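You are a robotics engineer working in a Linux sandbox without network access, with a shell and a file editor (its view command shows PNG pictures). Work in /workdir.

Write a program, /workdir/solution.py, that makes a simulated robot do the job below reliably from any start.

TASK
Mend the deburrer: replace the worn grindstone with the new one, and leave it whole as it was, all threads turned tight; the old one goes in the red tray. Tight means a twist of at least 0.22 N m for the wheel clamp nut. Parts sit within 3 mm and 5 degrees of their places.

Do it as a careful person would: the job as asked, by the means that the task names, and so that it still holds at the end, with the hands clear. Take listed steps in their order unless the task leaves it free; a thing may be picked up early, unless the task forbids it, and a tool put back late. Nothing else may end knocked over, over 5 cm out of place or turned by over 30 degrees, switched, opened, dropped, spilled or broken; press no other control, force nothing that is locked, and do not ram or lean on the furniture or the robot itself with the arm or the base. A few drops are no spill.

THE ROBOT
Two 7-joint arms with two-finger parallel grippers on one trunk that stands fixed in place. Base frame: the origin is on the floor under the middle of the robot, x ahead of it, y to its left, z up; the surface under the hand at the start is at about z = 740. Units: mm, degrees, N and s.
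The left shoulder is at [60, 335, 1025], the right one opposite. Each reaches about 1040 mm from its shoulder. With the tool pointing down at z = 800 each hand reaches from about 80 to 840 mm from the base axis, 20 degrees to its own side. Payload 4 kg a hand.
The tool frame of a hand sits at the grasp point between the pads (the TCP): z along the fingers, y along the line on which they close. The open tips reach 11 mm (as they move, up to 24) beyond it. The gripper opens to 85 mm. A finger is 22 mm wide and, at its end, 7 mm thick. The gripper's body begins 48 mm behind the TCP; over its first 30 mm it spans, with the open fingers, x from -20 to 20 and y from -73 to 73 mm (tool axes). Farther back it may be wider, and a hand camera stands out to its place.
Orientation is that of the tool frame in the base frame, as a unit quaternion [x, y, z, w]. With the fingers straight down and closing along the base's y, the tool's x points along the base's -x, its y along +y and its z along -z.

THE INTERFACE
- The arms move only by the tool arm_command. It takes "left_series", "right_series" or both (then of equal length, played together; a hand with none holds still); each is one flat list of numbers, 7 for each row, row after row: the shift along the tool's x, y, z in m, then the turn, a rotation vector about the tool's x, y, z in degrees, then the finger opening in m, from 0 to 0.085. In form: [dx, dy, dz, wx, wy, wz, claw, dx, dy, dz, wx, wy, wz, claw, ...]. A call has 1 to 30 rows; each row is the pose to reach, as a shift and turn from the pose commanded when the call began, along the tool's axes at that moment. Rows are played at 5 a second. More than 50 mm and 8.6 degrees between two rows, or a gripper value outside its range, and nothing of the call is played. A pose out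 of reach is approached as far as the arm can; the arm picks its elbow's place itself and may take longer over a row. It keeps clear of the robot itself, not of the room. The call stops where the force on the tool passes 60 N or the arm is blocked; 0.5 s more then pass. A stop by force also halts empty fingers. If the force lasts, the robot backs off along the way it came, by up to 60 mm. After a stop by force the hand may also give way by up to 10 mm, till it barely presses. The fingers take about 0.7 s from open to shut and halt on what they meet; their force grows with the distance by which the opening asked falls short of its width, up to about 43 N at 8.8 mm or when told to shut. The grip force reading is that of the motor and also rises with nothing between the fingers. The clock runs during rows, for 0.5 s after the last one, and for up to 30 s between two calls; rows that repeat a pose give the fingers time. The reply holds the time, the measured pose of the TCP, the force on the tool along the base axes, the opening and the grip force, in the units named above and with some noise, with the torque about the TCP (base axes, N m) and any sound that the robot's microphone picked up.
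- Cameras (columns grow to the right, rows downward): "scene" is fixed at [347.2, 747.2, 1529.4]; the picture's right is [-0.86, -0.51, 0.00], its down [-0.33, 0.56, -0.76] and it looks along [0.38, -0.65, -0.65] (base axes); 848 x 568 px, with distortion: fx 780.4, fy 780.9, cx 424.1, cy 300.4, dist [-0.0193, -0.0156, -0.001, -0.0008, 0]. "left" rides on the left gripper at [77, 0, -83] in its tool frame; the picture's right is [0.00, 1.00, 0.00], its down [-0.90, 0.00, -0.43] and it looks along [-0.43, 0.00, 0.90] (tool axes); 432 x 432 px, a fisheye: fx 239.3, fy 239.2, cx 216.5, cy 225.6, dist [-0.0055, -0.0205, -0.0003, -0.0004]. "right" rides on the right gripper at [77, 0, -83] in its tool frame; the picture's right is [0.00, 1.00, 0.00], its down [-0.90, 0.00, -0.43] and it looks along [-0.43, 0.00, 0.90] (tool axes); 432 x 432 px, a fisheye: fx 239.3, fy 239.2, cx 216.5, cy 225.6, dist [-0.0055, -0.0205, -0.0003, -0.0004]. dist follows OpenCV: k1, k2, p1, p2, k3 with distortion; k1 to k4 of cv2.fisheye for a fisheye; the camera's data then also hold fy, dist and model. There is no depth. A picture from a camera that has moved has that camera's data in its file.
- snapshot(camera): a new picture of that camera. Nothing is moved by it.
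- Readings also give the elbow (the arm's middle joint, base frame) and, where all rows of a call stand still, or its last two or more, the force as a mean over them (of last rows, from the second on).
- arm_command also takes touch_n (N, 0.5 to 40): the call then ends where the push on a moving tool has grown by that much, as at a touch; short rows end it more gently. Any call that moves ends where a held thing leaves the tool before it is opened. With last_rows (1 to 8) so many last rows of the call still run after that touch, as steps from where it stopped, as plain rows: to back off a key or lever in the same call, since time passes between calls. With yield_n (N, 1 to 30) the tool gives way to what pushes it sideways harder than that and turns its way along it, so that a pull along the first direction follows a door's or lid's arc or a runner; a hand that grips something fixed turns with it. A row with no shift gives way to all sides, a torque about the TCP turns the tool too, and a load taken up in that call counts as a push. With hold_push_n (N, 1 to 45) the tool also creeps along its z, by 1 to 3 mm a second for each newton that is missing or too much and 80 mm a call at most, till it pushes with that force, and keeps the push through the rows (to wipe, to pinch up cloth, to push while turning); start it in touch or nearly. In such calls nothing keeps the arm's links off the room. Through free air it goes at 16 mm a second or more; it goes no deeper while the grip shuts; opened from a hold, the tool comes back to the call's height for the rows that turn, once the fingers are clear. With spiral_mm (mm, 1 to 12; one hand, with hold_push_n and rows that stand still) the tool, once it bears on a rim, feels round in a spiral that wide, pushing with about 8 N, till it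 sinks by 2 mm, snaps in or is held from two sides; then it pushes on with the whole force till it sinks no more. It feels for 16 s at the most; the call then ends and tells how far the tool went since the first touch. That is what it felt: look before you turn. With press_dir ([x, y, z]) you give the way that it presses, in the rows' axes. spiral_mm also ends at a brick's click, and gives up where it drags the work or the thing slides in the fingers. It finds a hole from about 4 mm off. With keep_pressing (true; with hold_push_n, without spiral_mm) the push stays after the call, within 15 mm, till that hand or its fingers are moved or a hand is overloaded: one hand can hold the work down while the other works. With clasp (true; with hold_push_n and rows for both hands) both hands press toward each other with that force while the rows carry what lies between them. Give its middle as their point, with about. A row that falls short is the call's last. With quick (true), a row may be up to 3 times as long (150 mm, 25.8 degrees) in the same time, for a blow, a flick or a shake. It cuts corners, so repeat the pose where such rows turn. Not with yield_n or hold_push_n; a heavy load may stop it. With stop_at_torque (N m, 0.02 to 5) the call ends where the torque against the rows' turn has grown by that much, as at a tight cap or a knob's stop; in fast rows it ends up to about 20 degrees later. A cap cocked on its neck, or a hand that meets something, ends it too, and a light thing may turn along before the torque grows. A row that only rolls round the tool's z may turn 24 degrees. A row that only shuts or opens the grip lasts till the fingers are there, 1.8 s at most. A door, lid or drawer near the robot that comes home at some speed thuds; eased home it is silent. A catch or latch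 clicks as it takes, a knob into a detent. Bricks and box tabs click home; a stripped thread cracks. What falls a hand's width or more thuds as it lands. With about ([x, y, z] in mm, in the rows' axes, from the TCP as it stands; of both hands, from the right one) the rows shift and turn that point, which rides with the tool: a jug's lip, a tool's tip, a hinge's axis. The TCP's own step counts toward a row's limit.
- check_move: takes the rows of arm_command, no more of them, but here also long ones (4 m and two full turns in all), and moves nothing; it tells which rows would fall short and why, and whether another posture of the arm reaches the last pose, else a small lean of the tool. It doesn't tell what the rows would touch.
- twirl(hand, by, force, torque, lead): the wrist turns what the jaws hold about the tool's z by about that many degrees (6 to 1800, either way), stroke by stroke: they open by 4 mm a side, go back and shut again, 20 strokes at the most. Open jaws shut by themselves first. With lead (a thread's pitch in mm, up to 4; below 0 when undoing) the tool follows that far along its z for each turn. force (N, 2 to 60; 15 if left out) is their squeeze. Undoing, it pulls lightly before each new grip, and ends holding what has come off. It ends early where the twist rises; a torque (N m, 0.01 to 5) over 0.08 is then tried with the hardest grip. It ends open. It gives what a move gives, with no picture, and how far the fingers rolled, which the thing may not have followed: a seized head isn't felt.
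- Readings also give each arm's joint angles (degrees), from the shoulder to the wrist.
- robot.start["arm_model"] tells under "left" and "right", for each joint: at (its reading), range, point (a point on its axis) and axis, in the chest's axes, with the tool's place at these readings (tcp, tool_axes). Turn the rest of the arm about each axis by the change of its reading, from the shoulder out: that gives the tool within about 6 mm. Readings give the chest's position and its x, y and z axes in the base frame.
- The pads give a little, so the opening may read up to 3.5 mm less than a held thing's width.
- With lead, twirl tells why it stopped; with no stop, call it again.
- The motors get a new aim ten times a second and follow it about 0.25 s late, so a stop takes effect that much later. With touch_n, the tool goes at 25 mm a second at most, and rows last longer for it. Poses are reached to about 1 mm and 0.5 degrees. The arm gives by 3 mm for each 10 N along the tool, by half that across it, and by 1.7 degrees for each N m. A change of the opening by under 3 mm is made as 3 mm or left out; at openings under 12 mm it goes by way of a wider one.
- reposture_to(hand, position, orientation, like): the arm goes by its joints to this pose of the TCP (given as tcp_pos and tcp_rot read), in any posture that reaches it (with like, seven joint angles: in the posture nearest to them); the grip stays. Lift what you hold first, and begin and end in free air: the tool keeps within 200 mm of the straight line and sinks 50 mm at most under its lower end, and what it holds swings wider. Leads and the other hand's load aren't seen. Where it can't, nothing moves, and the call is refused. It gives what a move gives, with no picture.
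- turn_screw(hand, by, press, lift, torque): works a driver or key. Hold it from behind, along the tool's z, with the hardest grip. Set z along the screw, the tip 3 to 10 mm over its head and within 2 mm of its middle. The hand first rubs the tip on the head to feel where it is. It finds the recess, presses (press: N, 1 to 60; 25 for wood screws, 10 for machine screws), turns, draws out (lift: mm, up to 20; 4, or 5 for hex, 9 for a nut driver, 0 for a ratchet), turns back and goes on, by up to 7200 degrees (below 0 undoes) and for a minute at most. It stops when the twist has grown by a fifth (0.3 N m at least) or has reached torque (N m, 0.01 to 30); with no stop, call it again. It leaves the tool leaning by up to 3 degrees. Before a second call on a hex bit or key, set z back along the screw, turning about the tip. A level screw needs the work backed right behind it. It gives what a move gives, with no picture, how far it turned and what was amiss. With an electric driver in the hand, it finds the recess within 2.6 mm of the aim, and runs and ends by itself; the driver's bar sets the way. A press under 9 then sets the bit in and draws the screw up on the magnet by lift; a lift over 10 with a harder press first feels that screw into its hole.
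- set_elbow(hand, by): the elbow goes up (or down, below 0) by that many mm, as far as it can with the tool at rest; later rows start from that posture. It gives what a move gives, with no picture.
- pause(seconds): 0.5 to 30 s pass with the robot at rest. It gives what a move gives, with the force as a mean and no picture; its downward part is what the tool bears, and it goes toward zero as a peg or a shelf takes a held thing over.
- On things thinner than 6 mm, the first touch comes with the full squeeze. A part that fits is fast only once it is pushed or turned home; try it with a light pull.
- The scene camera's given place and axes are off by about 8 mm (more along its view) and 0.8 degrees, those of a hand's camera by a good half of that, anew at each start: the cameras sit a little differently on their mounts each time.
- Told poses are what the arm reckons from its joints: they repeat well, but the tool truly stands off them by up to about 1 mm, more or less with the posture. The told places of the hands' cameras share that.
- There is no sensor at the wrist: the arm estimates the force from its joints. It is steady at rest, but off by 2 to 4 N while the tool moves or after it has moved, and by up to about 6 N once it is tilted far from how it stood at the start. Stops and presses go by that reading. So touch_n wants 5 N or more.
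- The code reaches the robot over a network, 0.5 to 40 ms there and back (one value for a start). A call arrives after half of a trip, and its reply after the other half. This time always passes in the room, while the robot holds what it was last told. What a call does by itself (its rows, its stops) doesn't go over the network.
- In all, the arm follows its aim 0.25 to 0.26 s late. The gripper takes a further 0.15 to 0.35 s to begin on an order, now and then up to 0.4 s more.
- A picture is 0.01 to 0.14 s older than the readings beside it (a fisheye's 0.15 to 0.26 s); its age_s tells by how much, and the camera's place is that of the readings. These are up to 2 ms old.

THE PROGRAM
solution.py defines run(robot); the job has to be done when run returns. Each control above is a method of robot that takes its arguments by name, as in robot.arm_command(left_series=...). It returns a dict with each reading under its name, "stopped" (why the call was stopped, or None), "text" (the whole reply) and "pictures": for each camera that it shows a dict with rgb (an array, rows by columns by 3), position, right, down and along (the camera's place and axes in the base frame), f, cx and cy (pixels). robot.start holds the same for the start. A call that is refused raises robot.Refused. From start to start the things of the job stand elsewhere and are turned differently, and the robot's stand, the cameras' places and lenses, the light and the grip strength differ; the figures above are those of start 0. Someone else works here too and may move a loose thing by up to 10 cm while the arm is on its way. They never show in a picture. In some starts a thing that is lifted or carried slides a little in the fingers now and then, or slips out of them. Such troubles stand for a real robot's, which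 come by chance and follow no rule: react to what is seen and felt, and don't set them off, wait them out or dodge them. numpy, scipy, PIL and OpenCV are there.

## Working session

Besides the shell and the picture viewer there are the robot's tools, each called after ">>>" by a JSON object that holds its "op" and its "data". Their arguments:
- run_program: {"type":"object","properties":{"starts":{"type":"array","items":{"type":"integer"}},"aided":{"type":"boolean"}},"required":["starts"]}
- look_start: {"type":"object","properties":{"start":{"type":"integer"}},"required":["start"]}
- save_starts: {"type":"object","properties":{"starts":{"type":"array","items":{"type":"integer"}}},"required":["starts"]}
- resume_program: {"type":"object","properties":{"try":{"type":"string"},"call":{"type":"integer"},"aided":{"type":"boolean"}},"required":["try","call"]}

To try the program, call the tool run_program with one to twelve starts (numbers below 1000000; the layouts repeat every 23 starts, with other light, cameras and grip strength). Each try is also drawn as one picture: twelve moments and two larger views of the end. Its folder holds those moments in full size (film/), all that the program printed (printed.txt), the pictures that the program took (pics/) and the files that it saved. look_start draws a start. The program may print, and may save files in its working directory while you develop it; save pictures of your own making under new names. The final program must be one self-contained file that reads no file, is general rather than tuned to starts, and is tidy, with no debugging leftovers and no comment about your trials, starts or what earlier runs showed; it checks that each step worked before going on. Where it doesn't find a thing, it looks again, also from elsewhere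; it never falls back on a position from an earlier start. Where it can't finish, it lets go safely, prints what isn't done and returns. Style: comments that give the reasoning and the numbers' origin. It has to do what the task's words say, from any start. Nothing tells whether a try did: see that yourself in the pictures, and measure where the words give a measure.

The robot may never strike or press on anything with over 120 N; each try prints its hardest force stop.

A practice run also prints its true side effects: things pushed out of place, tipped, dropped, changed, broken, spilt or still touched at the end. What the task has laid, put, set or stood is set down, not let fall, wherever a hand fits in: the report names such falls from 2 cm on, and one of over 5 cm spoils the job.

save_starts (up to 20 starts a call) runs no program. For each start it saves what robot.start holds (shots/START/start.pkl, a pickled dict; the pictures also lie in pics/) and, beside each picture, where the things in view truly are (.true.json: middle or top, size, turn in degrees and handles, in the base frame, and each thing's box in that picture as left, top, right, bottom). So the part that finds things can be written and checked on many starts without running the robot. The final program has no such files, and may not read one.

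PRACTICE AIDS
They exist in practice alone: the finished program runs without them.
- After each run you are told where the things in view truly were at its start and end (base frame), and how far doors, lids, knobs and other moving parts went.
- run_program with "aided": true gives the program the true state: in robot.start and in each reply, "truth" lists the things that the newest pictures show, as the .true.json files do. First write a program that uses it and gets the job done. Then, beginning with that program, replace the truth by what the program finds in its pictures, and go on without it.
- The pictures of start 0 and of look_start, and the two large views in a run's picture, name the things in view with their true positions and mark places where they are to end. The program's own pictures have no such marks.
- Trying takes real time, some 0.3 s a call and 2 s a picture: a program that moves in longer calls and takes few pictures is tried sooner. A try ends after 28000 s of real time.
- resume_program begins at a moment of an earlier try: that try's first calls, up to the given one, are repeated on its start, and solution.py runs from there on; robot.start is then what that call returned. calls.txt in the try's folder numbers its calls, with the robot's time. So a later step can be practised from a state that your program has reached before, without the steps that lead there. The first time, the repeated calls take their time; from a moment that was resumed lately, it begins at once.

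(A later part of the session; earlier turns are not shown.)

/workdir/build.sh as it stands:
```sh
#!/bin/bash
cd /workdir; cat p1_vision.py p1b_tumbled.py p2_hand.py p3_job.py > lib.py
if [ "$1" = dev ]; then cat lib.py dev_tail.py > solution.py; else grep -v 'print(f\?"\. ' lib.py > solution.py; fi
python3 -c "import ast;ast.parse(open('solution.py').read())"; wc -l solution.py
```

```bash
cd /workdir && sed -n 401,805p p3_job.py; cat dropper.py dev_tail.py
```

```text
        if not options:
            raise Stuck(f"no hand can take the {part.name} where it lies")
        return min(options, key=lambda option: option[0])[1:]

    def see_again(self, view, part, span):
        """Whether the part is still within 5 mm of where it was, or None if it isn't seen; updates its pose."""
        was = part.pose
        if self.mounted(was):
            return self.height_on_spindle(view, part) and True
        if recognise(view, part, was, span, self.bodies(part)):
            print(f". again {part.name} {(part.pose - was).round(1)}")
            return apart(was, part.pose) < 5 and abs(was[5] - part.pose[5]) < 8
        return None

    def reach_for(self, part, target):
        """Brings the open fingers round the part. It may be moved meanwhile, so each stage begins with a look."""
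        failed = []
        for _ in range(12):
            if not self.stands(part):
                self.stand_up(part, failed)
                self.search(part)
                continue
            hand, goal = self.plan(part, target(), failed)
            self.use(hand)
            grip = inv(matrix(part.pose)) @ matrix(goal)
            hand.asked = OPEN
            self.travel(raised(goal, HOVER))
            view = hand.look()
            seen = self.see_again(view, part, 120)
            self.keep_track(view)
            if seen is None:
                self.search(part)
            if not seen:
                continue
            hand.asked = part.width + 22
            goal = pose_of(matrix(part.pose) @ grip, goal[5])
            hand.move(raised(goal, HOVER - 10), rest=3)
            if hand.move(goal, step=5, touch_n=15) or np.linalg.norm((goal - hand.pose)[:3]) > 3:
                failed.append((hand, goal[5]))
            else:
                view = hand.look()
                if self.see_again(view, part, 20) and (part is not self.hood or self.mounted(part.pose) or find_window(view, part)):
                    goal = pose_of(matrix(part.pose) @ grip, goal[5])
                    if apart(goal, hand.pose) > 0.8:
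                        hand.move(goal)
                    return
            hand.rise(HOVER)
        raise Stuck(f"the hand doesn't get round the {part.name}")

    def plan_standing(self, part, failed):
        """The hand, its pose to take a part that lies askew, and its pose to put that as near upright as it can."""
        spot, options = raised(self.free_spot(part), 3), []
        most = 180 if part is self.nut else 90
        spins = np.arange(0, 360, 15) + np.degrees(np.arctan2(part.pose[4], part.pose[3])) - part.pose[5]
        for hand, lean in product(self.hands, range(-most, most + 1, 10)):
            # The camera keeps off the bench up to 30 degrees; on its back the hand lies down to 60.
            put_lean = np.clip(lean, -60, 30)
            puts = self.hand_poses(hand, part, spot, range(0, 360, 15), put_lean, part.width + 16, 15)
            takes = self.hand_poses(hand, part, part.pose, spins, lean, part.width + 18)
            for (cost, goal), (put_cost, put) in product(takes.values(), puts.values()):
                # What is left of the tilt, the part has to tip through by itself: the hood does from 30 degrees.
                left = abs(lean - put_lean)
                cost += put_cost / 2 + left + 2 * max(left - 20, 0) + 0.3 * (tilt_of(goal) + tilt_of(put))
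                cost += 0.6 * abs(np.degrees(np.arcsin(matrix(goal)[2, 1]))) + 10 * (hand.side == "right")
                cost += 40 * sum(hand is other and abs(goal[5] - yaw) < 25 for other, yaw in failed)
                if tilt_of(goal) < 62:
                    options.append((cost + abs(put[5] - goal[5]) / 20, hand, goal, put))
        if not options:
            raise Stuck(f"no hand can take the {part.name} as it lies")
        return min(options, key=lambda option: option[0])[1:]

    def stand_up(self, part, failed):
        hand, goal, put = self.plan_standing(part, failed)
        print(f". stand up {part.name} {hand.side} {goal.round()} {put.round()}")
        self.use(hand)
        before = pose_of(matrix(goal) @ matrix(pose_at((0, 0), 55)), goal[5])
        hand.asked = OPEN
        self.travel(before)
        middle = part.middle
        score, _ = locate([hand.look()] * 3, part, middle, 3, self.floor_under, lambda points: np.linalg.norm(points - middle, axis=1) < 7)
        print(f". still there {score:.2f}")
        if score < 0.6 * LEAST_MATCH[part.name]:
            return
        hand.asked = part.width + 22
        hand.move(before, rest=3)
        hand.move(goal, step=5, touch_n=10)
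        if np.linalg.norm((goal - hand.pose)[:3]) < 6:
            hand.set_fingers(0)
        print(f". got {(hand.pose - goal).round(1)} {hand.opening}")
        if not -6 < hand.opening - part.width < 9:      # the nut's flange is 6 mm wider than its body
            failed.append((hand, goal[5]))
            hand.set_fingers(part.width + 22)
            hand.move(before, step=10)
            return
        hand.load, hand.hold = part, inv(matrix(hand.pose)) @ matrix(part.pose)
        if hand.rise(45, step=5, touch_n=25):
            failed.append((hand, goal[5]))
        else:
            self.travel(raised(put, 45), margin=35)     # the hood's eyes may point any way
            hand.rise(-52, step=4, touch_n=8)
        hand.let_go(part.width + 22)
        hand.rise(HOVER, step=12)

    def close_on(self, part):
        hand = self.hand
        hand.set_fingers(0)
        # The pads give, so the opening may read up to 3.5 mm less than the part is wide.
        if not -4.5 < hand.opening - part.width < 2.5:
            hand.set_fingers(part.width + 22)
            raise Slipped
        hand.load, hand.hold = part, inv(matrix(hand.pose)) @ matrix(part.pose)

    def see_in_hand(self, view):
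        """Measures how the part sits in the fingers: it may have slid down, tipped or rolled between the pads."""
        hand, part = self.hand, self.hand.load
        held = View(view.lens, np.zeros(6), view.opening, view.mount)      # in the hand's frame
        spins = (0, -5, 5, -10, 10) if part.turns else (0,)
        part.pose = pose_of(hand.hold)
        # One picture tells depth poorly, so a slide has to match clearly better than no change.
        best_share = fit([held], [part], [1, 1, 0, 0, 0, 2 * bool(part.turns)]) + 0.16
        best = part.pose
        print(f". in hand {part.name} {best_share - 0.16:.2f} {(best - pose_of(hand.hold)).round(1)}")
        for drop, tip, spin in product((0, 4, 8), (0, -8, 8), spins):
            slide = matrix([0, 0, -PIVOT - drop, 0, tip, 0]) @ matrix(pose_at((0, 0), PIVOT))
            part.pose = pose_of(slide @ hand.hold @ matrix(pose_at((0, 0), 0, spin)))
            share = fit([held], [part], [6, 1, 3, 0.5, 5, 3 * bool(part.turns)], reaches=(8, 5, 3, 2, 1.5))
            if share > best_share:
                best_share, best = share + 0.01, part.pose
                print(f". slid {part.name} {share:.2f} {(best - pose_of(hand.hold)).round(1)}")
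        hand.hold = matrix(best)
        part.pose = pose_of(view.hand @ hand.hold)

    def take(self, part, target):
        self.reach_for(part, target)
        if part is self.nut and self.mounted(part.pose):
            self.unscrew()
        else:
            self.close_on(part)
            self.see_in_hand(self.hand.look())
        # Straight up, until the foot is off the spindle or the pins.
        clear = STUD_TOP + 14 if self.mounted(part.pose) else max(part.pose[2] + 20, CARRY)
        if self.hand.rise(clear - part.pose[2], step=5, touch_n=25):
            self.hand.let_go(part.width + 22)
            raise Slipped
        view = self.hand.look()
        self.see_in_hand(view)
        self.keep_track(view)

    def turn_nut(self, way):
        """Takes a new grip on the nut and turns it by one stroke: up for way 1, down for -1."""
        hand, nut = self.hand, self.nut
        begin = hand.middle_yaw(nut.pose) - 20 * hand.sign - way * STROKE / 2
        hand.roll(begin - hand.pose[5])
        hand.settle(pose_at(self.machine.pose, nut.pose[2] + nut.grip, begin))
        self.close_on(nut)
        hand.rise(way * CLIMB)
        hand.roll(way * STROKE)

    def unscrew(self):
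        """A light pull ends each stroke, and lifts the nut once its thread has ended."""
        hand, nut = self.hand, self.nut
        pull = 4.0      # the arm gives 3 mm for 10 N, so this pulls with about 13 N
        for _ in range(16):
            foot = nut.pose[2]
            self.turn_nut(1)
            hand.rise(pull, step=2, rest=2)
            print(f". stroke {nut.pose[2] - foot:.1f} {hand.reply[hand.side + '_force']}")
            if nut.pose[2] - foot > CLIMB + 0.6 * pull:
                return
            hand.let_go(nut.width + 14)
            nut.pose = self.on_spindle(min(foot + CLIMB, NUT_SEAT + THREAD))
        raise Stuck("the nut doesn't come off")

    # ------------------------------------------------------------ putting down

    def carry(self, target, height):
        """Carries the part upright to that height over the target."""
        hand, part = self.hand, self.hand.load
        grip = pose_of(inv(hand.hold))
        spins = [grip[5]] if part is self.hood and self.mounted(target) else np.arange(0, 360, 15)
        lean = -(heading(grip[5] + 90) @ grip[3:5])
        options = []
        for cost, goal in self.hand_poses(hand, part, target, spins, lean, part.width + 16).values():
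            # The hood is kept facing as it belongs, so that one grip brings it back.
            turn = wrap(goal[5] - grip[5] - target[5]) if part is self.hood else (goal[5] - hand.pose[5]) / 3
            options.append((cost + abs(turn) / 3, goal))
        if not options:
            return False
        goal = min(options, key=lambda option: option[0])[1]
        turned = pose_at(target, target[2] + height, goal[5] - grip[5])
        self.travel(pose_of(matrix(turned) @ inv(hand.hold), goal[5]))
        return True

    def lower(self, z):
        """Lowers the part until it bears; returns how far over z its foot then is."""
        hand, part = self.hand, self.hand.load
        # The force reading wanders by 2 to 4 N, so a touch is 8 N; that is 2.5 mm of the arm's give.
        hand.rise(z - 4 - part.pose[2], step=4, rest=0, touch_n=8)
        return part.pose[2] - z

    def release(self, z):
        hand, part = self.hand, self.hand.load
        part.pose[2:5] = z, 0, 0
        hand.let_go(part.width + 16)
        hand.asked = part.width + 22
        hand.rise(HOVER + 3, step=12)
        hand.asked = OPEN

    def set_down(self, target):
        """Sets the part down on the bench or in the tray; True if it is then seen to stand there."""
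        hand, part = self.hand, self.hand.load
        if not self.carry(target, CARRY - target[2]):
            return False
        self.see_in_hand(hand.look())
        for _ in range(3):
            gap = self.lower(target[2])
            print(f". down {part.name} {gap:.1f}")
            if abs(gap) < 2.5:
                break
        self.release(target[2])
        return self.see_again(hand.look(), part, 30)

    def free_spot(self, part):
        """The nearest bare spot in front of the machine with room for the part and for the hand round it."""
        spots = self.bench.grid[::4, ::4].reshape(-1, 3)
        room = self.bench.room(spots)
        for body in self.bodies(part):
            size = {"machine": 95, "tray": 80, "hood": 55}.get(body.name, 30)
            room = np.minimum(room, np.hypot(*(spots[:, :2] - body.pose[:2]).T) - size)
        reach = np.hypot(*(spots[:, :2] - self.hand.shoulder[:2]).T)
        cost = (np.hypot(*(spots[:, :2] - self.machine.pose[:2]).T) + 0.3 * reach + 4 * np.maximum(110 - room, 0)
                + 3 * np.maximum(self.machine.pose[1] - 90 - spots[:, 1], 0)
                + 5 * np.maximum(330 - reach, 0) + 5 * np.maximum(reach - 640, 0))
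        return pose_at(spots[cost.argmin()], BENCH, self.machine.pose[5])

    def mount(self, target, entry):
        """Lowers the part over the spindle or the pins, whose tops are at the entry height; True if it went home."""
        hand, part = self.hand, self.hand.load
        if not self.carry(target, STUD_TOP + 14 - target[2]):
            return False
        for attempt in range(4):
            # The bores catch from 1.5 mm off, the hood's eyes from 1 degree. A move misses by about 0.5 mm.
            for _ in range(6):
                view = hand.look()
                self.see_in_hand(view)
                self.sight_machine(view)
                over = self.on_spindle(entry + 6)
                over[5] = part.pose[5] + (wrap(over[5] - part.pose[5]) if part is self.hood else 0)
                miss = part.pose - over
                print(". miss", miss.round(2))
                if np.hypot(*miss[:2]) < 0.6 and abs(miss[2]) < 2 and tilt_of(miss) < 1 and abs(miss[5]) < 0.5:
                    break
                goal = pose_of(matrix(over) @ inv(hand.hold), hand.pose[5])
                hand.follow([np.r_[goal[:2], max(goal[2], hand.pose[2]), goal[3:]], goal], step=6, touch_n=10)
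            gap = self.lower(target[2])
            print(f". mount {part.name} {gap:.1f}")
            if gap > 2:
                hand.follow([], rest=3, hold_push_n=10, spiral_mm=4)
                gap = part.pose[2] - target[2]
                if gap > 2:
                    gap = self.lower(target[2])
                print(f". spiral {part.name} {gap:.1f}")
            if gap < 3.5:
                part.pose[:2] = self.machine.pose[:2]
                self.release(target[2])
                z = self.height_on_spindle(hand.look(), part)
                return z is not None and abs(z - target[2]) < 2
            hand.rise(entry + 8 - part.pose[2], step=5)
        return False

    # ------------------------------------------------------------ the steps

    def bring(self, part, target, put):
        """Takes the part and puts it at the target. A part that slips away is looked for and taken again."""
        # The way is looked over first, since parts are carried low.
        middle = (part.pose[:2] + target()[:2]) / 2
        if self.stands(part):
            self.use(self.plan(part, target(), [])[0])
        self.keep_track(self.view_from(middle - 40 * heading(self.hand.bearing(middle)), BENCH + 250))
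        for _ in range(8):
            try:
                self.take(part, target)
                if put(target()):
                    return
                if self.hand.load and self.set_down(self.free_spot(part)):
                    continue
            except Slipped:
                print(f"The {part.name} slipped; looking for it.")
            if self.hand.load:
                break
            self.search(part)
        raise Stuck(f"the {part.name} doesn't get to its place")

    def lay_aside(self, part):
        self.bring(part, lambda: self.free_spot(part), self.set_down)

    def put_on(self, part, z, entry):
        self.bring(part, lambda: self.on_spindle(z), lambda target: self.mount(target, entry))

    def in_tray(self, view):
        """Whether the picture shows the worn stone standing in the tray."""
        self.spot_tray(view)
        return self.see_again(view, self.worn, 30) is not None and self.floor_under(self.worn.pose) == TRAY_FLOOR

    def discard(self):
        def put(target):
            if not self.carry(target, 70):
                return False
            was = self.tray.pose
            self.spot_tray(self.hand.look())
            print(". tray", (self.tray.pose - was).round(1))
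            return self.set_down(pose_at(self.tray.pose, TRAY_FLOOR)) and self.in_tray(self.view_from(self.tray.pose, BENCH + 170))

        self.bring(self.worn, lambda: pose_at(self.tray.pose, TRAY_FLOOR), put)

    def fit_nut(self):
        """A nut that doesn't run down or get tight is taken off and started anew."""
        for _ in range(3):
            self.put_on(self.nut, NUT_SEAT + THREAD, STUD_TOP)
            tight = self.tighten()
            self.hand.rise(HOVER)
            if tight:
                return
            self.search(self.nut)
        raise Stuck("the nut doesn't get tight")

    def tighten(self):
        """Runs the nut down till the fingers slip on it, which even a weak grip does only at about 0.4 N m."""
        hand, nut = self.hand, self.nut
        hand.asked = nut.width + 14
        for _ in range(14):
            seated = nut.pose[2] < NUT_SEAT + 0.6
            try:
                self.turn_nut(-1)
            except Slipped:
                print("The nut slipped; looking for it.")
                seated = None
            hand.let_go(nut.width + 14)
            foot = self.height_on_spindle(hand.look(), nut)
            if foot is None:
                if seated is None:
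                    return False
                nut.pose = self.on_spindle(max(nut.pose[2], NUT_SEAT))
            elif seated and foot < NUT_SEAT + 1.2 and self.holds_twist():
                return True
        return False

    def holds_twist(self):
        """Whether the nut stands 0.3 N m: the 0.22 asked for, and some for the wrist's rough reading."""
        hand = self.hand
        hand.roll(hand.middle_yaw(self.nut.pose) - hand.pose[5])
        for _ in range(3):
            hand.settle(pose_at(self.machine.pose, NUT_SEAT + self.nut.grip, hand.pose[5]))
            hand.take_in(hand.robot.twirl(hand=hand.side, by=45, force=25, torque=0.3))
            if "rose to the torque" in hand.reply["text"]:
                return True
        return False

    def finish(self):
        """Takes the hands clear. The right one waits beside the tray and sees whether the stone is still in it."""
        self.withdraw()
        self.hand = self.hands[0]
        if not self.in_tray(self.hand.look()):
            print(". not seen in tray")
            self.find_tray()
            self.search(self.worn)
            if self.floor_under(self.worn.pose) != TRAY_FLOOR:
                self.discard()
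            self.withdraw()

    def give_up(self):
        """Sets down whatever is held, on a free spot or else where it is, and takes the hand clear."""
        hand = self.hand
        with suppress(Slipped, Stuck, hand.robot.Refused):
            if hand.load:
                self.set_down(self.free_spot(hand.load))
        with suppress(Slipped, Stuck, hand.robot.Refused):
            if hand.load:
                self.lower(BENCH)
        hand.let_go(OPEN)
        hand.rise(max(BENCH + 260 - hand.pose[2], 0))

    def steps(self):
        return [("look the bench over", self.survey),
                ("take the hood off", lambda: self.lay_aside(self.hood)),
                ("take the nut off", lambda: self.lay_aside(self.nut)),
                ("put the worn stone in the tray", self.discard),
                ("fit the new stone", lambda: self.put_on(self.new, STONE_SEAT, STUD_TOP)),
                ("put the nut on and tighten it", self.fit_nut),
                ("put the hood back", lambda: self.put_on(self.hood, PLATE, PIN_TOP)),
                ("check the tray and take the hands clear", self.finish)]


def run(robot):
    job = Job(robot)
    steps = job.steps()
    for number, (name, step) in enumerate(steps):
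        try:
            step()
            print(". done", name)
        except (Stuck, robot.Refused) as trouble:
            print(f"Stopped: {trouble}. Not done: {', '.join(name for name, _ in steps[number:])}.")
            job.give_up()
            return
    print("The deburrer has its new stone and is whole again; the worn stone lies in the tray.")

def drop(job, part, rng):
    """dev: takes the part and lets it fall some odd way"""
    hand = job.hand
    m, t = job.machine.pose, job.tray.pose
    spot = job.free_spot(part)
    if part is job.hood:
        kind = rng.choice(["side", "side", "side", "pins"])
    elif part is job.nut:
        kind = rng.choice(["side", "side", "flip", "plate"])
    elif part is job.worn:
        kind = rng.choice(["rim", "rimin", "spindle"])
    else:
        kind = rng.choice(["rim", "spindle", "plate", "side"])
    if kind == "rim" and hand.side == "left": kind = "plate"
    tilt, xy, z = 0, spot[:2] - [20, 0], BENCH + 30
    if kind == "side": tilt, z = 58, BENCH + (70 if part is job.hood else 45)
    if kind == "flip": tilt, z = 65, BENCH + rng.uniform(70, 110)
    if kind == "pins": xy, z, tilt = m[:2] + rng.uniform(-9, 9, 2), PLATE + 56, rng.uniform(0, 6)
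    if kind == "plate": xy, z, tilt = m[:2] + [rng.uniform(-45, 45), rng.choice([-1, 1]) * rng.uniform(42, 60)], PLATE + 62, rng.uniform(0, 30)
    if kind == "spindle": xy, z = m[:2] + rng.uniform(8, 26) * heading(rng.uniform(0, 360)), PLATE + 58
    if kind == "rim": xy, z = t[:2] + [rng.uniform(-30, 30), 75 + rng.uniform(5, 14)], BENCH + 40
    if kind == "rimin": xy, z = t[:2] + [60 - rng.uniform(8, 16), rng.uniform(-30, 30)], BENCH + 40
    here = hand.pose.copy(); here[:3] += np.r_[xy, z] - part.pose[:3]; here[5] = np.clip(here[5], *(hand.middle_yaw(here) + np.array([-160, 160]))); job.travel(here)
    if tilt:
        way = heading(hand.bearing(xy) + 90 + (rng.uniform(-70, 70) if hand.side == 'left' else rng.uniform(-80, -10)))
        goal = hand.pose + [0, 0, 0, *(-tilt * way), 0]
        hand.move(goal, step=20)
    print("dropping", part.name, kind, round(tilt))
    hand.let_go(OPEN)
    hand.rise(40)
    hand.robot.pause(seconds=2)
    raise Slipped



_take = Job.take
def _take_and_drop(self, part, target):
    _take(self, part, target)
    if not hasattr(self, "rng"):
        self.rng = np.random.default_rng(int(abs(self.hand.robot.start["left_tcp_pos"][0]) * 10)); self.dropped = set()
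    if part.name not in self.dropped:
        self.dropped.add(part.name)
        drop(self, part, self.rng)
Job.take = _take_and_drop
Job.steps = lambda self, s=Job.steps: s(self)[:5]


# ---- development wrapper: logs every call
import pickle as _pickle
class _Proxy:
    def __init__(s, robot):
        s._r = robot; s.start = robot.start; s.Refused = robot.Refused; s.log = []; s.n = 0; s.lines = []
    def __getattr__(s, name):
        f = getattr(s._r, name)
        def g(**kw):
            rep = f(**kw); s.n += 1
            side = kw.get('hand') or kw.get('camera') or ('left' if 'left_series' in kw else 'right' if 'right_series' in kw else None)
            s.log.append((s.n, name, kw, {k: v for k, v in rep.items() if k not in ('text',)}))
            tr = ' '.join(f"{t['name'][:12]}{[round(x) for x in t['centre']]}y{t['yaw']:.0f}t{t['tilt']}" for t in rep.get('truth', []) if 'centre' in t and 'leaflet' not in t['name'])
            if side in ('left', 'right') and name != 'check_move' and side + '_tcp_pos' in rep:
                T = np.eye(4); T[:3, :3] = Rotation.from_quat(rep[side + '_tcp_rot']).as_matrix(); e = pose_of(T @ FLIP)[3:]
                opt = {k: v for k, v in kw.items() if 'series' not in k and k not in ('hand', 'camera')}
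                extra = [l for l in rep['text'].split('\n') if not l.startswith(('left_', 'right_', 'chest', 'clock', 'right joints', 'left joints', 'taken'))]
                s.lines.append(f"{s.n} {rep['clock']} {name[:5]} {side[0]} {rep[side+'_tcp_pos']} {np.round(e,1).tolist()} F{rep[side+'_force']} w{rep[side+'_width']} e{[round(x) for x in rep[side+'_elbow']]} j7={rep[side+'_joint angles'][6]} {opt or ''} {extra or ''} | {tr}")
            elif name == 'snapshot':
                s.lines.append(f"{s.n} snap {side} | " + tr)
            return rep
        return g
_run = run
def run(robot):
    p = _Proxy(robot)
    import builtins
    np.set_printoptions(suppress=True, linewidth=200)
    def _print(*a):
        s = ' '.join(map(str, a)); p.lines.append('>> ' + s); builtins.print(p.n, s) if not s.startswith('.') else None
    globals()['print'] = _print
    try:
        _run(p)
    finally:
        open('log.txt', 'w').write('\n'.join(p.lines) + '\n')
        _pickle.dump((p.start, p.log), open('log.pkl', 'wb'))
```

```bash
cd /workdir && ./build.sh dev && cat lib.py dropper.py dev_tail.py > solution.py && cat sm.py ev.py lg.sh
```

```text
1487 solution.py
import sys,glob,re
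for d in sorted(glob.glob(f'runs/{sys.argv[1]}*')):
    print(d[5:],';'.join(re.sub(r'\s+',' ',l[5:].strip()) for l in open(d+'/log.txt') if re.match(r'>> \. ('+sys.argv[2]+')',l))[:int(sys.argv[3]) if len(sys.argv)>3 else 400])
"""events of aided runs: things that moved while not between the fingers, slips, stops, contacts"""
import pickle,sys,glob,re,numpy as np
for run in sys.argv[1:]:
  for d in sorted(glob.glob(f'runs/{run}*')):
    try: st,log=pickle.load(open(d+'/log.pkl','rb'))
    except Exception as e: print(d,e); continue
    last={t['name']:(t,0) for t in st.get('truth',[]) if 'centre' in t}; rd=st; held={}; out=[]; rel={}
    for n,name,kw,rep in log:
        if 'left_tcp_pos' in rep: rd=rep
        if rep.get('stopped') and 'changed by as much' not in rep['stopped'] and 'twist' not in rep['stopped'] and 'it sank' not in rep['stopped']: out.append(f"{n} STOP {rep['stopped'][:110]}")
        for s in('left','right'):
            for k,(t,_) in last.items():
                if np.hypot(*(np.array(t['centre'])-rd[s+'_tcp_pos'])[:2])<15 and 0<rd[s+'_tcp_pos'][2]-t['centre'][2]<56 and rd[s+'_finger_force']>15: held[k]=n
        for t in rep.get('truth',[]):
            if 'centre' not in t: continue
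            k=t['name']; c=np.array(t['centre'])
            inhand=any(np.hypot(*(c-rd[s+'_tcp_pos'])[:2])<22 and -5<rd[s+'_tcp_pos'][2]-c[2]<110 for s in('left','right'))
            if k in last:
                o,on=last[k]; dd=c-o['centre']
                if np.linalg.norm(dd)>3 and not inhand: out.append(f"{n} MOVED {k} {o['centre']}(seen {on})->{t['centre']} tilt {t['tilt']} yaw {o['yaw']}->{t['yaw']}")
                elif abs(t['tilt']-o['tilt'])>2: out.append(f"{n} TILT {k} {t['centre']} {o['tilt']}->{t['tilt']}")
            last[k]=(t,n)
    txt=open(d+'/log.txt').read()
    le=[l.split()[0]+':'+re.search(r'the [a-z ]* leant[^\]\']*',l).group(0) for l in txt.split('\n') if 'leant' in l]
    ms=[l[3:130] for l in txt.split('\n') if l.startswith('>> ') and not l.startswith('>> .') and 'whole again' not in l]
    print(d[5:],len(log),*out,*le[:2],*ms,sep='\n   ')
#!/bin/bash
# lg.sh run from to pattern-of-truth [width]
awk -v a=$2 -v b=$3 '{ if ($1 ~ /^[0-9]+$/) n=$1; if (n>=a && n<=b) print }' runs/$1/log.txt | python3 -c "
import sys,re
pat=sys.argv[1]; last=None
for l in sys.stdin:
    h,_,t=l.rstrip().partition('|')
    h=re.sub(r\"'stops so far: \d+',? ?\",'',h).replace('[]','').replace(', ',',').replace('arm_c ','')
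    h=re.sub(r'; the commanded pose.*','',h); h=re.sub(r' j7=\S+','',h).replace('the force on the tool changed by as much as was asked','touch')
    t=' '.join(m.group(0).replace(', ',',') for m in re.finditer(r'[a-z][a-z ]+\[[^\]]*\]y-?\d+t\d+',t) if re.search(pat,m.group(0)))
    if t==last or not t: t=''
    else: last=t
    if ' snap ' in h and not t: continue
    print(re.sub(' +',' ',h[:${5:-260}]),'|'+t if t else '')
" "$4"
```

>>> {"op": "run_program", "data": {"starts": [0,1,2,3,4,5], "aided": true}}

```text
start 0: the program ran to its end; ended at 751 s after 432 calls; force stops 0; side effects: none; picture: runs/023_start0/film.png
truly, at the start (base frame, mm): grindstone middle [669.0, 295.0, 750.0], turned 14.0 degrees; wheel hood middle [655.0, 10.0, 853.0], turned -90.0 degrees; wheel clamp nut middle [655.0, 10.0, 854.0], turned -90.0 degrees; worn grindstone middle [655.0, 10.0, 834.0], turned -90.0 degrees; red tray top [650.0, -230.0, 744.0], turned -90.0 degrees; red tray middle [650.0, -230.0, 755.0], turned -90.0 degrees
truly, at the end (base frame, mm): grindstone middle [655.0, 10.0, 834.0], turned -157.0 degrees; wheel hood middle [487.0, 130.0, 783.0], turned -90.0 degrees; wheel clamp nut middle [455.0, -47.0, 750.0], turned -100.0 degrees; worn grindstone middle [650.0, -230.0, 754.0], turned 146.0 degrees; red tray top [650.0, -231.0, 744.0], turned -90.0 degrees; red tray middle [650.0, -231.0, 755.0], turned -90.0 degrees; deburrer leaflet middle [955.0, 321.0, 873.0], turned -93.0 degrees
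65 dropping hood side 58
68 The hood slipped; looking for it.
217 dropping nut plate 13
220 The nut slipped; looking for it.
280 dropping worn stone rim 0
283 The worn stone slipped; looking for it.
380 dropping new stone plate 7
383 The new stone slipped; looking for it.
432 The deburrer has its new stone and is whole again; the worn stone lies in the tray.

start 1: the program ran to its end; ended at 318 s after 160 calls; force stops 0; side effects: none; picture: runs/023_start1/film.png
truly, at the start (base frame, mm): grindstone middle [652.0, 229.0, 750.0], turned -43.0 degrees; wheel hood middle [655.0, 10.0, 853.0], turned -90.0 degrees; wheel clamp nut middle [655.0, 10.0, 854.0], turned -90.0 degrees; worn grindstone middle [655.0, 10.0, 834.0], turned -90.0 degrees; red tray top [650.0, -230.0, 744.0], turned -90.0 degrees; red tray middle [650.0, -230.0, 755.0], turned -90.0 degrees
truly, at the end (base frame, mm): grindstone middle [652.0, 229.0, 750.0], turned -43.0 degrees; wheel hood middle [506.0, 126.0, 773.0], turned -130.0 degrees; wheel clamp nut middle [655.0, 10.0, 854.0], turned -90.0 degrees; worn grindstone middle [655.0, 10.0, 834.0], turned -90.0 degrees; red tray top [650.0, -231.0, 744.0], turned -90.0 degrees; red tray middle [650.0, -231.0, 755.0], turned -90.0 degrees
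65 dropping hood side 58
68 The hood slipped; looking for it.
158 Stopped: the hood is nowhere to be seen. Not done: take the hood off, take the nut off, put the worn stone in the tray, fit the new stone.

start 2: the program ran to its end; ended at 607 s after 302 calls; force stops 0; side effects: none; picture: runs/023_start2/film.png
truly, at the start (base frame, mm): grindstone middle [488.0, -77.0, 750.0], turned 170.0 degrees; wheel hood middle [655.0, -90.0, 853.0], turned -90.0 degrees; wheel clamp nut middle [655.0, -90.0, 854.0], turned -90.0 degrees; worn grindstone middle [655.0, -90.0, 834.0], turned -90.0 degrees; red tray top [650.0, -330.0, 744.0], turned -90.0 degrees; red tray middle [650.0, -330.0, 755.0], turned -90.0 degrees
truly, at the end (base frame, mm): grindstone middle [488.0, -77.0, 750.0], turned 170.0 degrees; wheel hood middle [535.0, 78.0, 783.0], turned -91.0 degrees; wheel clamp nut middle [655.0, -90.0, 863.0], turned -92.0 degrees; worn grindstone middle [655.0, -90.0, 834.0], turned -90.0 degrees; red tray top [650.0, -330.0, 744.0], turned -90.0 degrees; red tray middle [650.0, -330.0, 755.0], turned -90.0 degrees; deburrer leaflet middle [929.0, 49.0, 873.0], turned -88.0 degrees
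66 dropping hood side 58
69 The hood slipped; looking for it.
300 Stopped: the nut doesn't come off. Not done: take the nut off, put the worn stone in the tray, fit the new stone.

start 3: the program ran to its end; ended at 142 s after 88 calls; force stops 0; side effects: none; picture: runs/023_start3/film.png
truly, at the start (base frame, mm): grindstone middle [561.0, 334.0, 750.0], turned -130.0 degrees; wheel hood middle [655.0, 60.0, 853.0], turned -90.0 degrees; wheel clamp nut middle [655.0, 60.0, 854.0], turned -90.0 degrees; worn grindstone middle [655.0, 60.0, 834.0], turned -90.0 degrees; red tray top [650.0, -180.0, 744.0], turned -90.0 degrees; red tray middle [650.0, -180.0, 755.0], turned -90.0 degrees
truly, at the end (base frame, mm): grindstone middle [561.0, 334.0, 750.0], turned -130.0 degrees; wheel hood middle [524.0, -8.0, 781.0], turned 124.0 degrees; wheel clamp nut middle [655.0, 60.0, 854.0], turned -90.0 degrees; worn grindstone middle [655.0, 60.0, 834.0], turned -90.0 degrees; red tray top [650.0, -180.0, 744.0], turned -90.0 degrees; red tray middle [650.0, -180.0, 755.0], turned -90.0 degrees; deburrer leaflet middle [869.0, 197.0, 873.0], turned -74.0 degrees
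65 dropping hood side 58
68 The hood slipped; looking for it.
86 Stopped: no hand can take the hood as it lies. Not done: take the hood off, take the nut off, put the worn stone in the tray, fit the new stone.

start 4: the program ran to its end; ended at 667 s after 382 calls; force stops 0; side effects: none; picture: runs/023_start4/film.png
truly, at the start (base frame, mm): grindstone middle [683.0, 181.0, 750.0], turned 110.0 degrees; wheel hood middle [655.0, 10.0, 853.0], turned -90.0 degrees; wheel clamp nut middle [655.0, 10.0, 854.0], turned -90.0 degrees; worn grindstone middle [655.0, 10.0, 834.0], turned -90.0 degrees; red tray top [650.0, -230.0, 744.0], turned -90.0 degrees; red tray middle [650.0, -230.0, 755.0], turned -90.0 degrees
truly, at the end (base frame, mm): grindstone middle [655.0, 10.0, 834.0], turned 172.0 degrees; wheel hood middle [488.0, 130.0, 783.0], turned -90.0 degrees; wheel clamp nut middle [454.0, -46.0, 750.0], turned -82.0 degrees; worn grindstone middle [650.0, -230.0, 754.0], turned -87.0 degrees; red tray top [650.0, -230.0, 744.0], turned -90.0 degrees; red tray middle [650.0, -230.0, 755.0], turned -90.0 degrees; deburrer leaflet middle [974.0, 219.0, 873.0], turned -78.0 degrees
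65 dropping hood side 58
68 The hood slipped; looking for it.
207 dropping nut side 58
210 The nut slipped; looking for it.
270 dropping worn stone rimin 0
273 The worn stone slipped; looking for it.
337 dropping new stone side 58
340 The new stone slipped; looking for it.
382 The deburrer has its new stone and is whole again; the worn stone lies in the tray.

start 5: the program ran to its end; ended at 589 s after 329 calls; force stops 0; side effects: none; picture: runs/023_start5/film.png
truly, at the start (base frame, mm): grindstone middle [591.0, 231.0, 750.0], turned 175.0 degrees; wheel hood middle [655.0, -40.0, 853.0], turned -90.0 degrees; worn grindstone middle [655.0, -40.0, 834.0], turned -90.0 degrees; red tray top [650.0, -280.0, 744.0], turned -90.0 degrees; red tray middle [650.0, -280.0, 755.0], turned -90.0 degrees
truly, at the end (base frame, mm): grindstone middle [591.0, 231.0, 750.0], turned 175.0 degrees; wheel hood middle [471.0, -127.0, 783.0], turned -89.0 degrees; wheel clamp nut middle [637.0, -91.0, 827.0], turned 6.0 degrees; worn grindstone middle [655.0, -40.0, 834.0], turned -90.0 degrees; red tray top [650.0, -280.0, 744.0], turned -90.0 degrees; red tray middle [650.0, -280.0, 755.0], turned -90.0 degrees; deburrer leaflet middle [939.0, 239.0, 873.0], turned -93.0 degrees
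66 dropping hood side 58
69 The hood slipped; looking for it.
188 dropping nut plate 6
191 The nut slipped; looking for it.
230 The nut slipped; looking for it.
245 The nut slipped; looking for it.
260 The nut slipped; looking for it.
277 The nut slipped; looking for it.
292 The nut slipped; looking for it.
307 The nut slipped; looking for it.
323 The nut slipped; looking for it.
327 Stopped: the nut doesn't get to its place. Not done: take the nut off, put the worn stone in the tray, fit the new stone.
```

```bash
cd /workdir && python3 sm.py 023 'far|near|stand up|got|still' 1500; python3 ev.py 023 | cut -c1-220
```

```text
023_start0 far hood 0.23 [ 633. -143. 786.] 133;far hood 0.22 [524. 233. 797.] 159;near hood 0.30 [525. 239. 780.] 88;stand up hood left [557. 210. 794. 12. 14. 138.] [496. 138. 831. -42. 42. 45.];still there 0.46;got [ 0.2 0. -0.3 0.2 0. -0.1] 23.8;far hood 0.60 [500. 147. 785.] 0;near hood 0.53 [500. 147. 784.] 2;far nut 0.45 [702. 72. 821.] 8;near nut 0.49 [702. 71. 821.] 5;far worn stone 0.53 [ 675. -139. 770.] 46;near worn stone 0.46 [ 674. -141. 768.] 51;stand up worn stone left [ 674. -132. 781. -31. 0. 90.] [530. -78. 768. -0. -20. -0.];still there 0.53;got [ 0.2 0.5 -0.5 0.3 -0.1 0.4] 54.8;far worn stone 0.62 [535. -78. 751.] 2;near worn stone 0.57 [534. -78. 751.] 3;far new stone 0.57 [726. 53. 823.] 5;near new stone 0.53 [727. 53. 821.] 0
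023_start1 far hood 0.26 [ 564. -114. 786.] 111;near hood 0.32 [ 569. -109. 783.] 105;stand up hood right [531. -82. 783. -26. -37. -35.] [ 478. 138. 831. -42. -43. -225.];still there 0.32;got [ 0.2 -0.2 -1. 0.1 -0.1 0.3] 24.0;far hood 0.30 [506. 127. 783.] 82;near hood 0.20 [513. 117. 784.] 127;far hood 0.26 [ 630. -147. 783.] 134;far hood 0.20 [ 664. -108. 806.] 133;far hood 0.25 [907. 92. 797.] 32;far hood 0.20 [ 630. -199. 784.] 141;far hood 0.19 [ 716. -246. 785.] 109;far hood 0.21 [924. 193. 793.] 137;far hood 0.20 [920. 136. 788.] 150;far hood 0.17 [499. 84. 785.] 162;near hood 0.14 [518. 86. 790.] 148
023_start2 far hood 0.37 [501. 36. 780.] 90;near hood 0.34 [500. 36. 779.] 91;stand up hood left [545. 44. 790. -17. 30. 182.] [525. 73. 831. -52. 30. 60.];still there 0.54;got [ 0.3 -0.4 0.4 0.1 0.1 -0.1] 23.9;far hood 0.60 [518. 62. 783.] 2;near hood 0.55 [517. 61. 782.] 2
023_start3 far hood 0.43 [523. -6. 781.] 135;near hood 0.39 [524. -8. 783.] 140
023_start4 far hood 0.32 [527. 122. 782.] 87;near hood 0.35 [528. 143. 782.] 90;stand up hood left [528. 190. 788. -60. 0. 90.] [480. 130. 833. 0. -30. 0.];still there 0.40;got [ 0.3 0.2 0.6 -0.1 0.2 0.1] 24.0;far hood 0.58 [491. 132. 782.] 0;near hood 0.56 [491. 131. 785.] 2;far nut 0.54 [433. -85. 750.] 4;near nut 0.53 [433. -84. 751.] 3;far worn stone 0.62 [ 634. -220. 756.] 6;near worn stone 0.60 [ 634. -221. 755.] 2;far new stone 0.63 [668. 186. 752.] 9;near new stone 0.57 [669. 186. 751.] 2
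023_start5 far hood 0.49 [468. -62. 788.] 7;near hood 0.54 [466. -64. 785.] 1
023_start0
   432
   65 MOVED wheel hood [468.0, 131.0, 854.0](seen 64)->[503.0, 152.0, 877.0] tilt 58 yaw -90.0->-77.0
   66 MOVED wheel hood [503.0, 152.0, 877.0](seen 65)->[530.0, 243.0, 779.0] tilt 90 yaw -77.0->-133.0
   67 MOVED wheel hood [530.0, 243.0, 779.0](seen 66)->[526.0, 239.0, 779.0] tilt 90 yaw -133.0->-133.0
   93 MOVED wheel hood [526.0, 239.0, 779.0](seen 92)->[526.0, 239.0, 824.0] tilt 90 yaw -132.0->-132.0
   94 TILT wheel hood [490.0, 134.0, 832.0] 90->12
   96 TILT wheel hood [500.0, 146.0, 783.0] 11->0
   217 TILT wheel clamp nut [691.0, 63.0, 883.0] 0->13
   218 TILT wheel clamp nut [702.0, 72.0, 820.0] 13->0
   281 TILT worn grindstone [674.0, -140.0, 768.0] 0->50
   311 TILT worn grindstone [535.0, -77.0, 797.0] 50->1
   380 TILT grindstone [668.0, 60.0, 883.0] 0->7
   381 MOVED grindstone [668.0, 60.0, 883.0](seen 380)->[727.0, 54.0, 820.0] tilt 180 yaw 14.0->157.0
   dropping hood side 58
   The hood slipped; looking for it.
   dropping nut plate 13
   The nut slipped; looking for it.
   dropping worn stone rim 0
   The worn stone slipped; looking for it.
   dropping new stone plate 7
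   The new stone slipped; looking for it.
023_start1
   160
   65 MOVED wheel hood [467.0, 129.0, 853.0](seen 64)->[508.0, 129.0, 876.0] tilt 58 yaw -90.0->-90.0
   66 MOVED wheel hood [508.0, 129.0, 876.0](seen 65)->[571.0, -108.0, 784.0] tilt 112 yaw -90.0->67.0
   94 MOVED wheel hood [570.0, -109.0, 784.0](seen 93)->[566.0, -113.0, 798.0] tilt 58 yaw 67.0->39.0
   95 MOVED wheel hood [566.0, -113.0, 798.0](seen 94)->[506.0, 115.0, 833.0] tilt 50 yaw 39.0->-150.0
   96 MOVED wheel hood [506.0, 115.0, 833.0](seen 95)->[506.0, 115.0, 842.0] tilt 49 yaw -150.0->-150.0
   97 MOVED wheel hood [506.0, 115.0, 842.0](seen 96)->[506.0, 116.0, 795.0] tilt 50 yaw -150.0->-150.0
   98 MOVED wheel hood [506.0, 116.0, 795.0](seen 97)->[506.0, 126.0, 773.0] tilt 75 yaw -150.0->-130.0
   dropping hood side 58
   The hood slipped; looking for it.
   Stopped: the hood is nowhere to be seen. Not done: take the hood off, take the nut off, put the worn stone in the tray, fit the
023_start2
   302
   66 MOVED wheel hood [500.0, 61.0, 855.0](seen 65)->[538.0, 44.0, 878.0] tilt 58 yaw -90.0->-101.0
   67 MOVED wheel hood [538.0, 44.0, 878.0](seen 66)->[501.0, 57.0, 779.0] tilt 90 yaw -101.0->-84.0
   68 MOVED wheel hood [501.0, 57.0, 779.0](seen 67)->[503.0, 35.0, 779.0] tilt 90 yaw -84.0->-84.0
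   95 MOVED wheel hood [502.0, 36.0, 779.0](seen 94)->[502.0, 36.0, 824.0] tilt 90 yaw -85.0->-85.0
   96 TILT wheel hood [518.0, 61.0, 832.0] 90->2
   235 TILT wheel clamp nut [654.0, -90.0, 864.0] 0->5
   237 TILT wheel clamp nut [655.0, -90.0, 863.0] 5->0
   244 TILT wheel clamp nut [654.0, -91.0, 865.0] 0->10
   246 TILT wheel clamp nut [655.0, -90.0, 863.0] 10->0
   253 TILT wheel clamp nut [654.0, -92.0, 865.0] 0->12
   255 TILT wheel clamp nut [655.0, -90.0, 863.0] 12->0
   262 TILT wheel clamp nut [654.0, -90.0, 865.0] 0->5
   264 TILT wheel clamp nut [655.0, -90.0, 863.0] 5->0
   271 TILT wheel clamp nut [654.0, -91.0, 865.0] 0->11
   273 TILT wheel clamp nut [655.0, -90.0, 863.0] 11->0
   280 TILT wheel clamp nut [654.0, -90.0, 865.0] 0->5
   282 TILT wheel clamp nut [655.0, -90.0, 863.0] 5->0
   289 TILT wheel clamp nut [654.0, -92.0, 866.0] 0->12
   291 TILT wheel clamp nut [655.0, -90.0, 863.0] 12->0
   298 TILT wheel clamp nut [654.0, -91.0, 865.0] 0->11
   300 TILT wheel clamp nut [655.0, -90.0, 863.0] 11->0
   dropping hood side 58
   The hood slipped; looking for it.
   Stopped: the nut doesn't come off. Not done: take the nut off, put the worn stone in the tray, fit the new stone.
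023_start3
   88
   65 MOVED wheel hood [451.0, 148.0, 854.0](seen 64)->[489.0, 146.0, 872.0] tilt 51 yaw -90.0->-91.0
   66 MOVED wheel hood [489.0, 146.0, 872.0](seen 65)->[524.0, -8.0, 781.0] tilt 141 yaw -91.0->124.0
   dropping hood side 58
   The hood slipped; looking for it.
   Stopped: no hand can take the hood as it lies. Not done: take the hood off, take the nut off, put the worn stone in the tray, f
023_start4
   382
   65 MOVED wheel hood [467.0, 129.0, 853.0](seen 64)->[499.0, 111.0, 870.0] tilt 47 yaw -90.0->-99.0
   66 MOVED wheel hood [499.0, 111.0, 870.0](seen 65)->[529.0, 145.0, 779.0] tilt 90 yaw -99.0->0.0
   93 MOVED wheel hood [529.0, 143.0, 779.0](seen 92)->[529.0, 142.0, 824.0] tilt 90 yaw 0.0->0.0
   94 TILT wheel hood [490.0, 130.0, 830.0] 90->1
   207 TILT wheel clamp nut [436.0, -62.0, 803.0] 1->58
   208 MOVED wheel clamp nut [436.0, -62.0, 803.0](seen 207)->[433.0, -84.0, 750.0] tilt 0 yaw -85.0->-82.0
   271 MOVED worn grindstone [702.0, -209.0, 791.0](seen 270)->[634.0, -221.0, 754.0] tilt 180 yaw -90.0->-87.0
   337 TILT grindstone [621.0, 200.0, 802.0] 0->58
   338 MOVED grindstone [621.0, 200.0, 802.0](seen 337)->[669.0, 185.0, 750.0] tilt 0 yaw 103.0->142.0
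   dropping hood side 58
   The hood slipped; looking for it.
   dropping nut side 58
   The nut slipped; looking for it.
   dropping worn stone rimin 0
   The worn stone slipped; looking for it.
   dropping new stone side 58
   The new stone slipped; looking for it.
023_start5
   329
   66 MOVED wheel hood [451.0, -128.0, 852.0](seen 65)->[486.0, -118.0, 869.0] tilt 48 yaw -90.0->-85.0
   67 MOVED wheel hood [486.0, -118.0, 869.0](seen 66)->[466.0, -63.0, 783.0] tilt 0 yaw -85.0->-61.0
   188 TILT wheel clamp nut [636.0, -91.0, 882.0] 0->6
   189 TILT wheel clamp nut [637.0, -91.0, 827.0] 6->101
   dropping hood side 58
   The hood slipped; looking for it.
   dropping nut plate 6
   The nut slipped; looking for it.
   The nut slipped; looking for it.
   The nut slipped; looking for it.
   The nut slipped; looking for it.
   The nut slipped; looking for it.
   The nut slipped; looking for it.
   The nut slipped; looking for it.
   The nut slipped; looking for it.
   Stopped: the nut doesn't get to its place. Not done: take the nut off, put the worn stone in the tray, fit the new stone.
```

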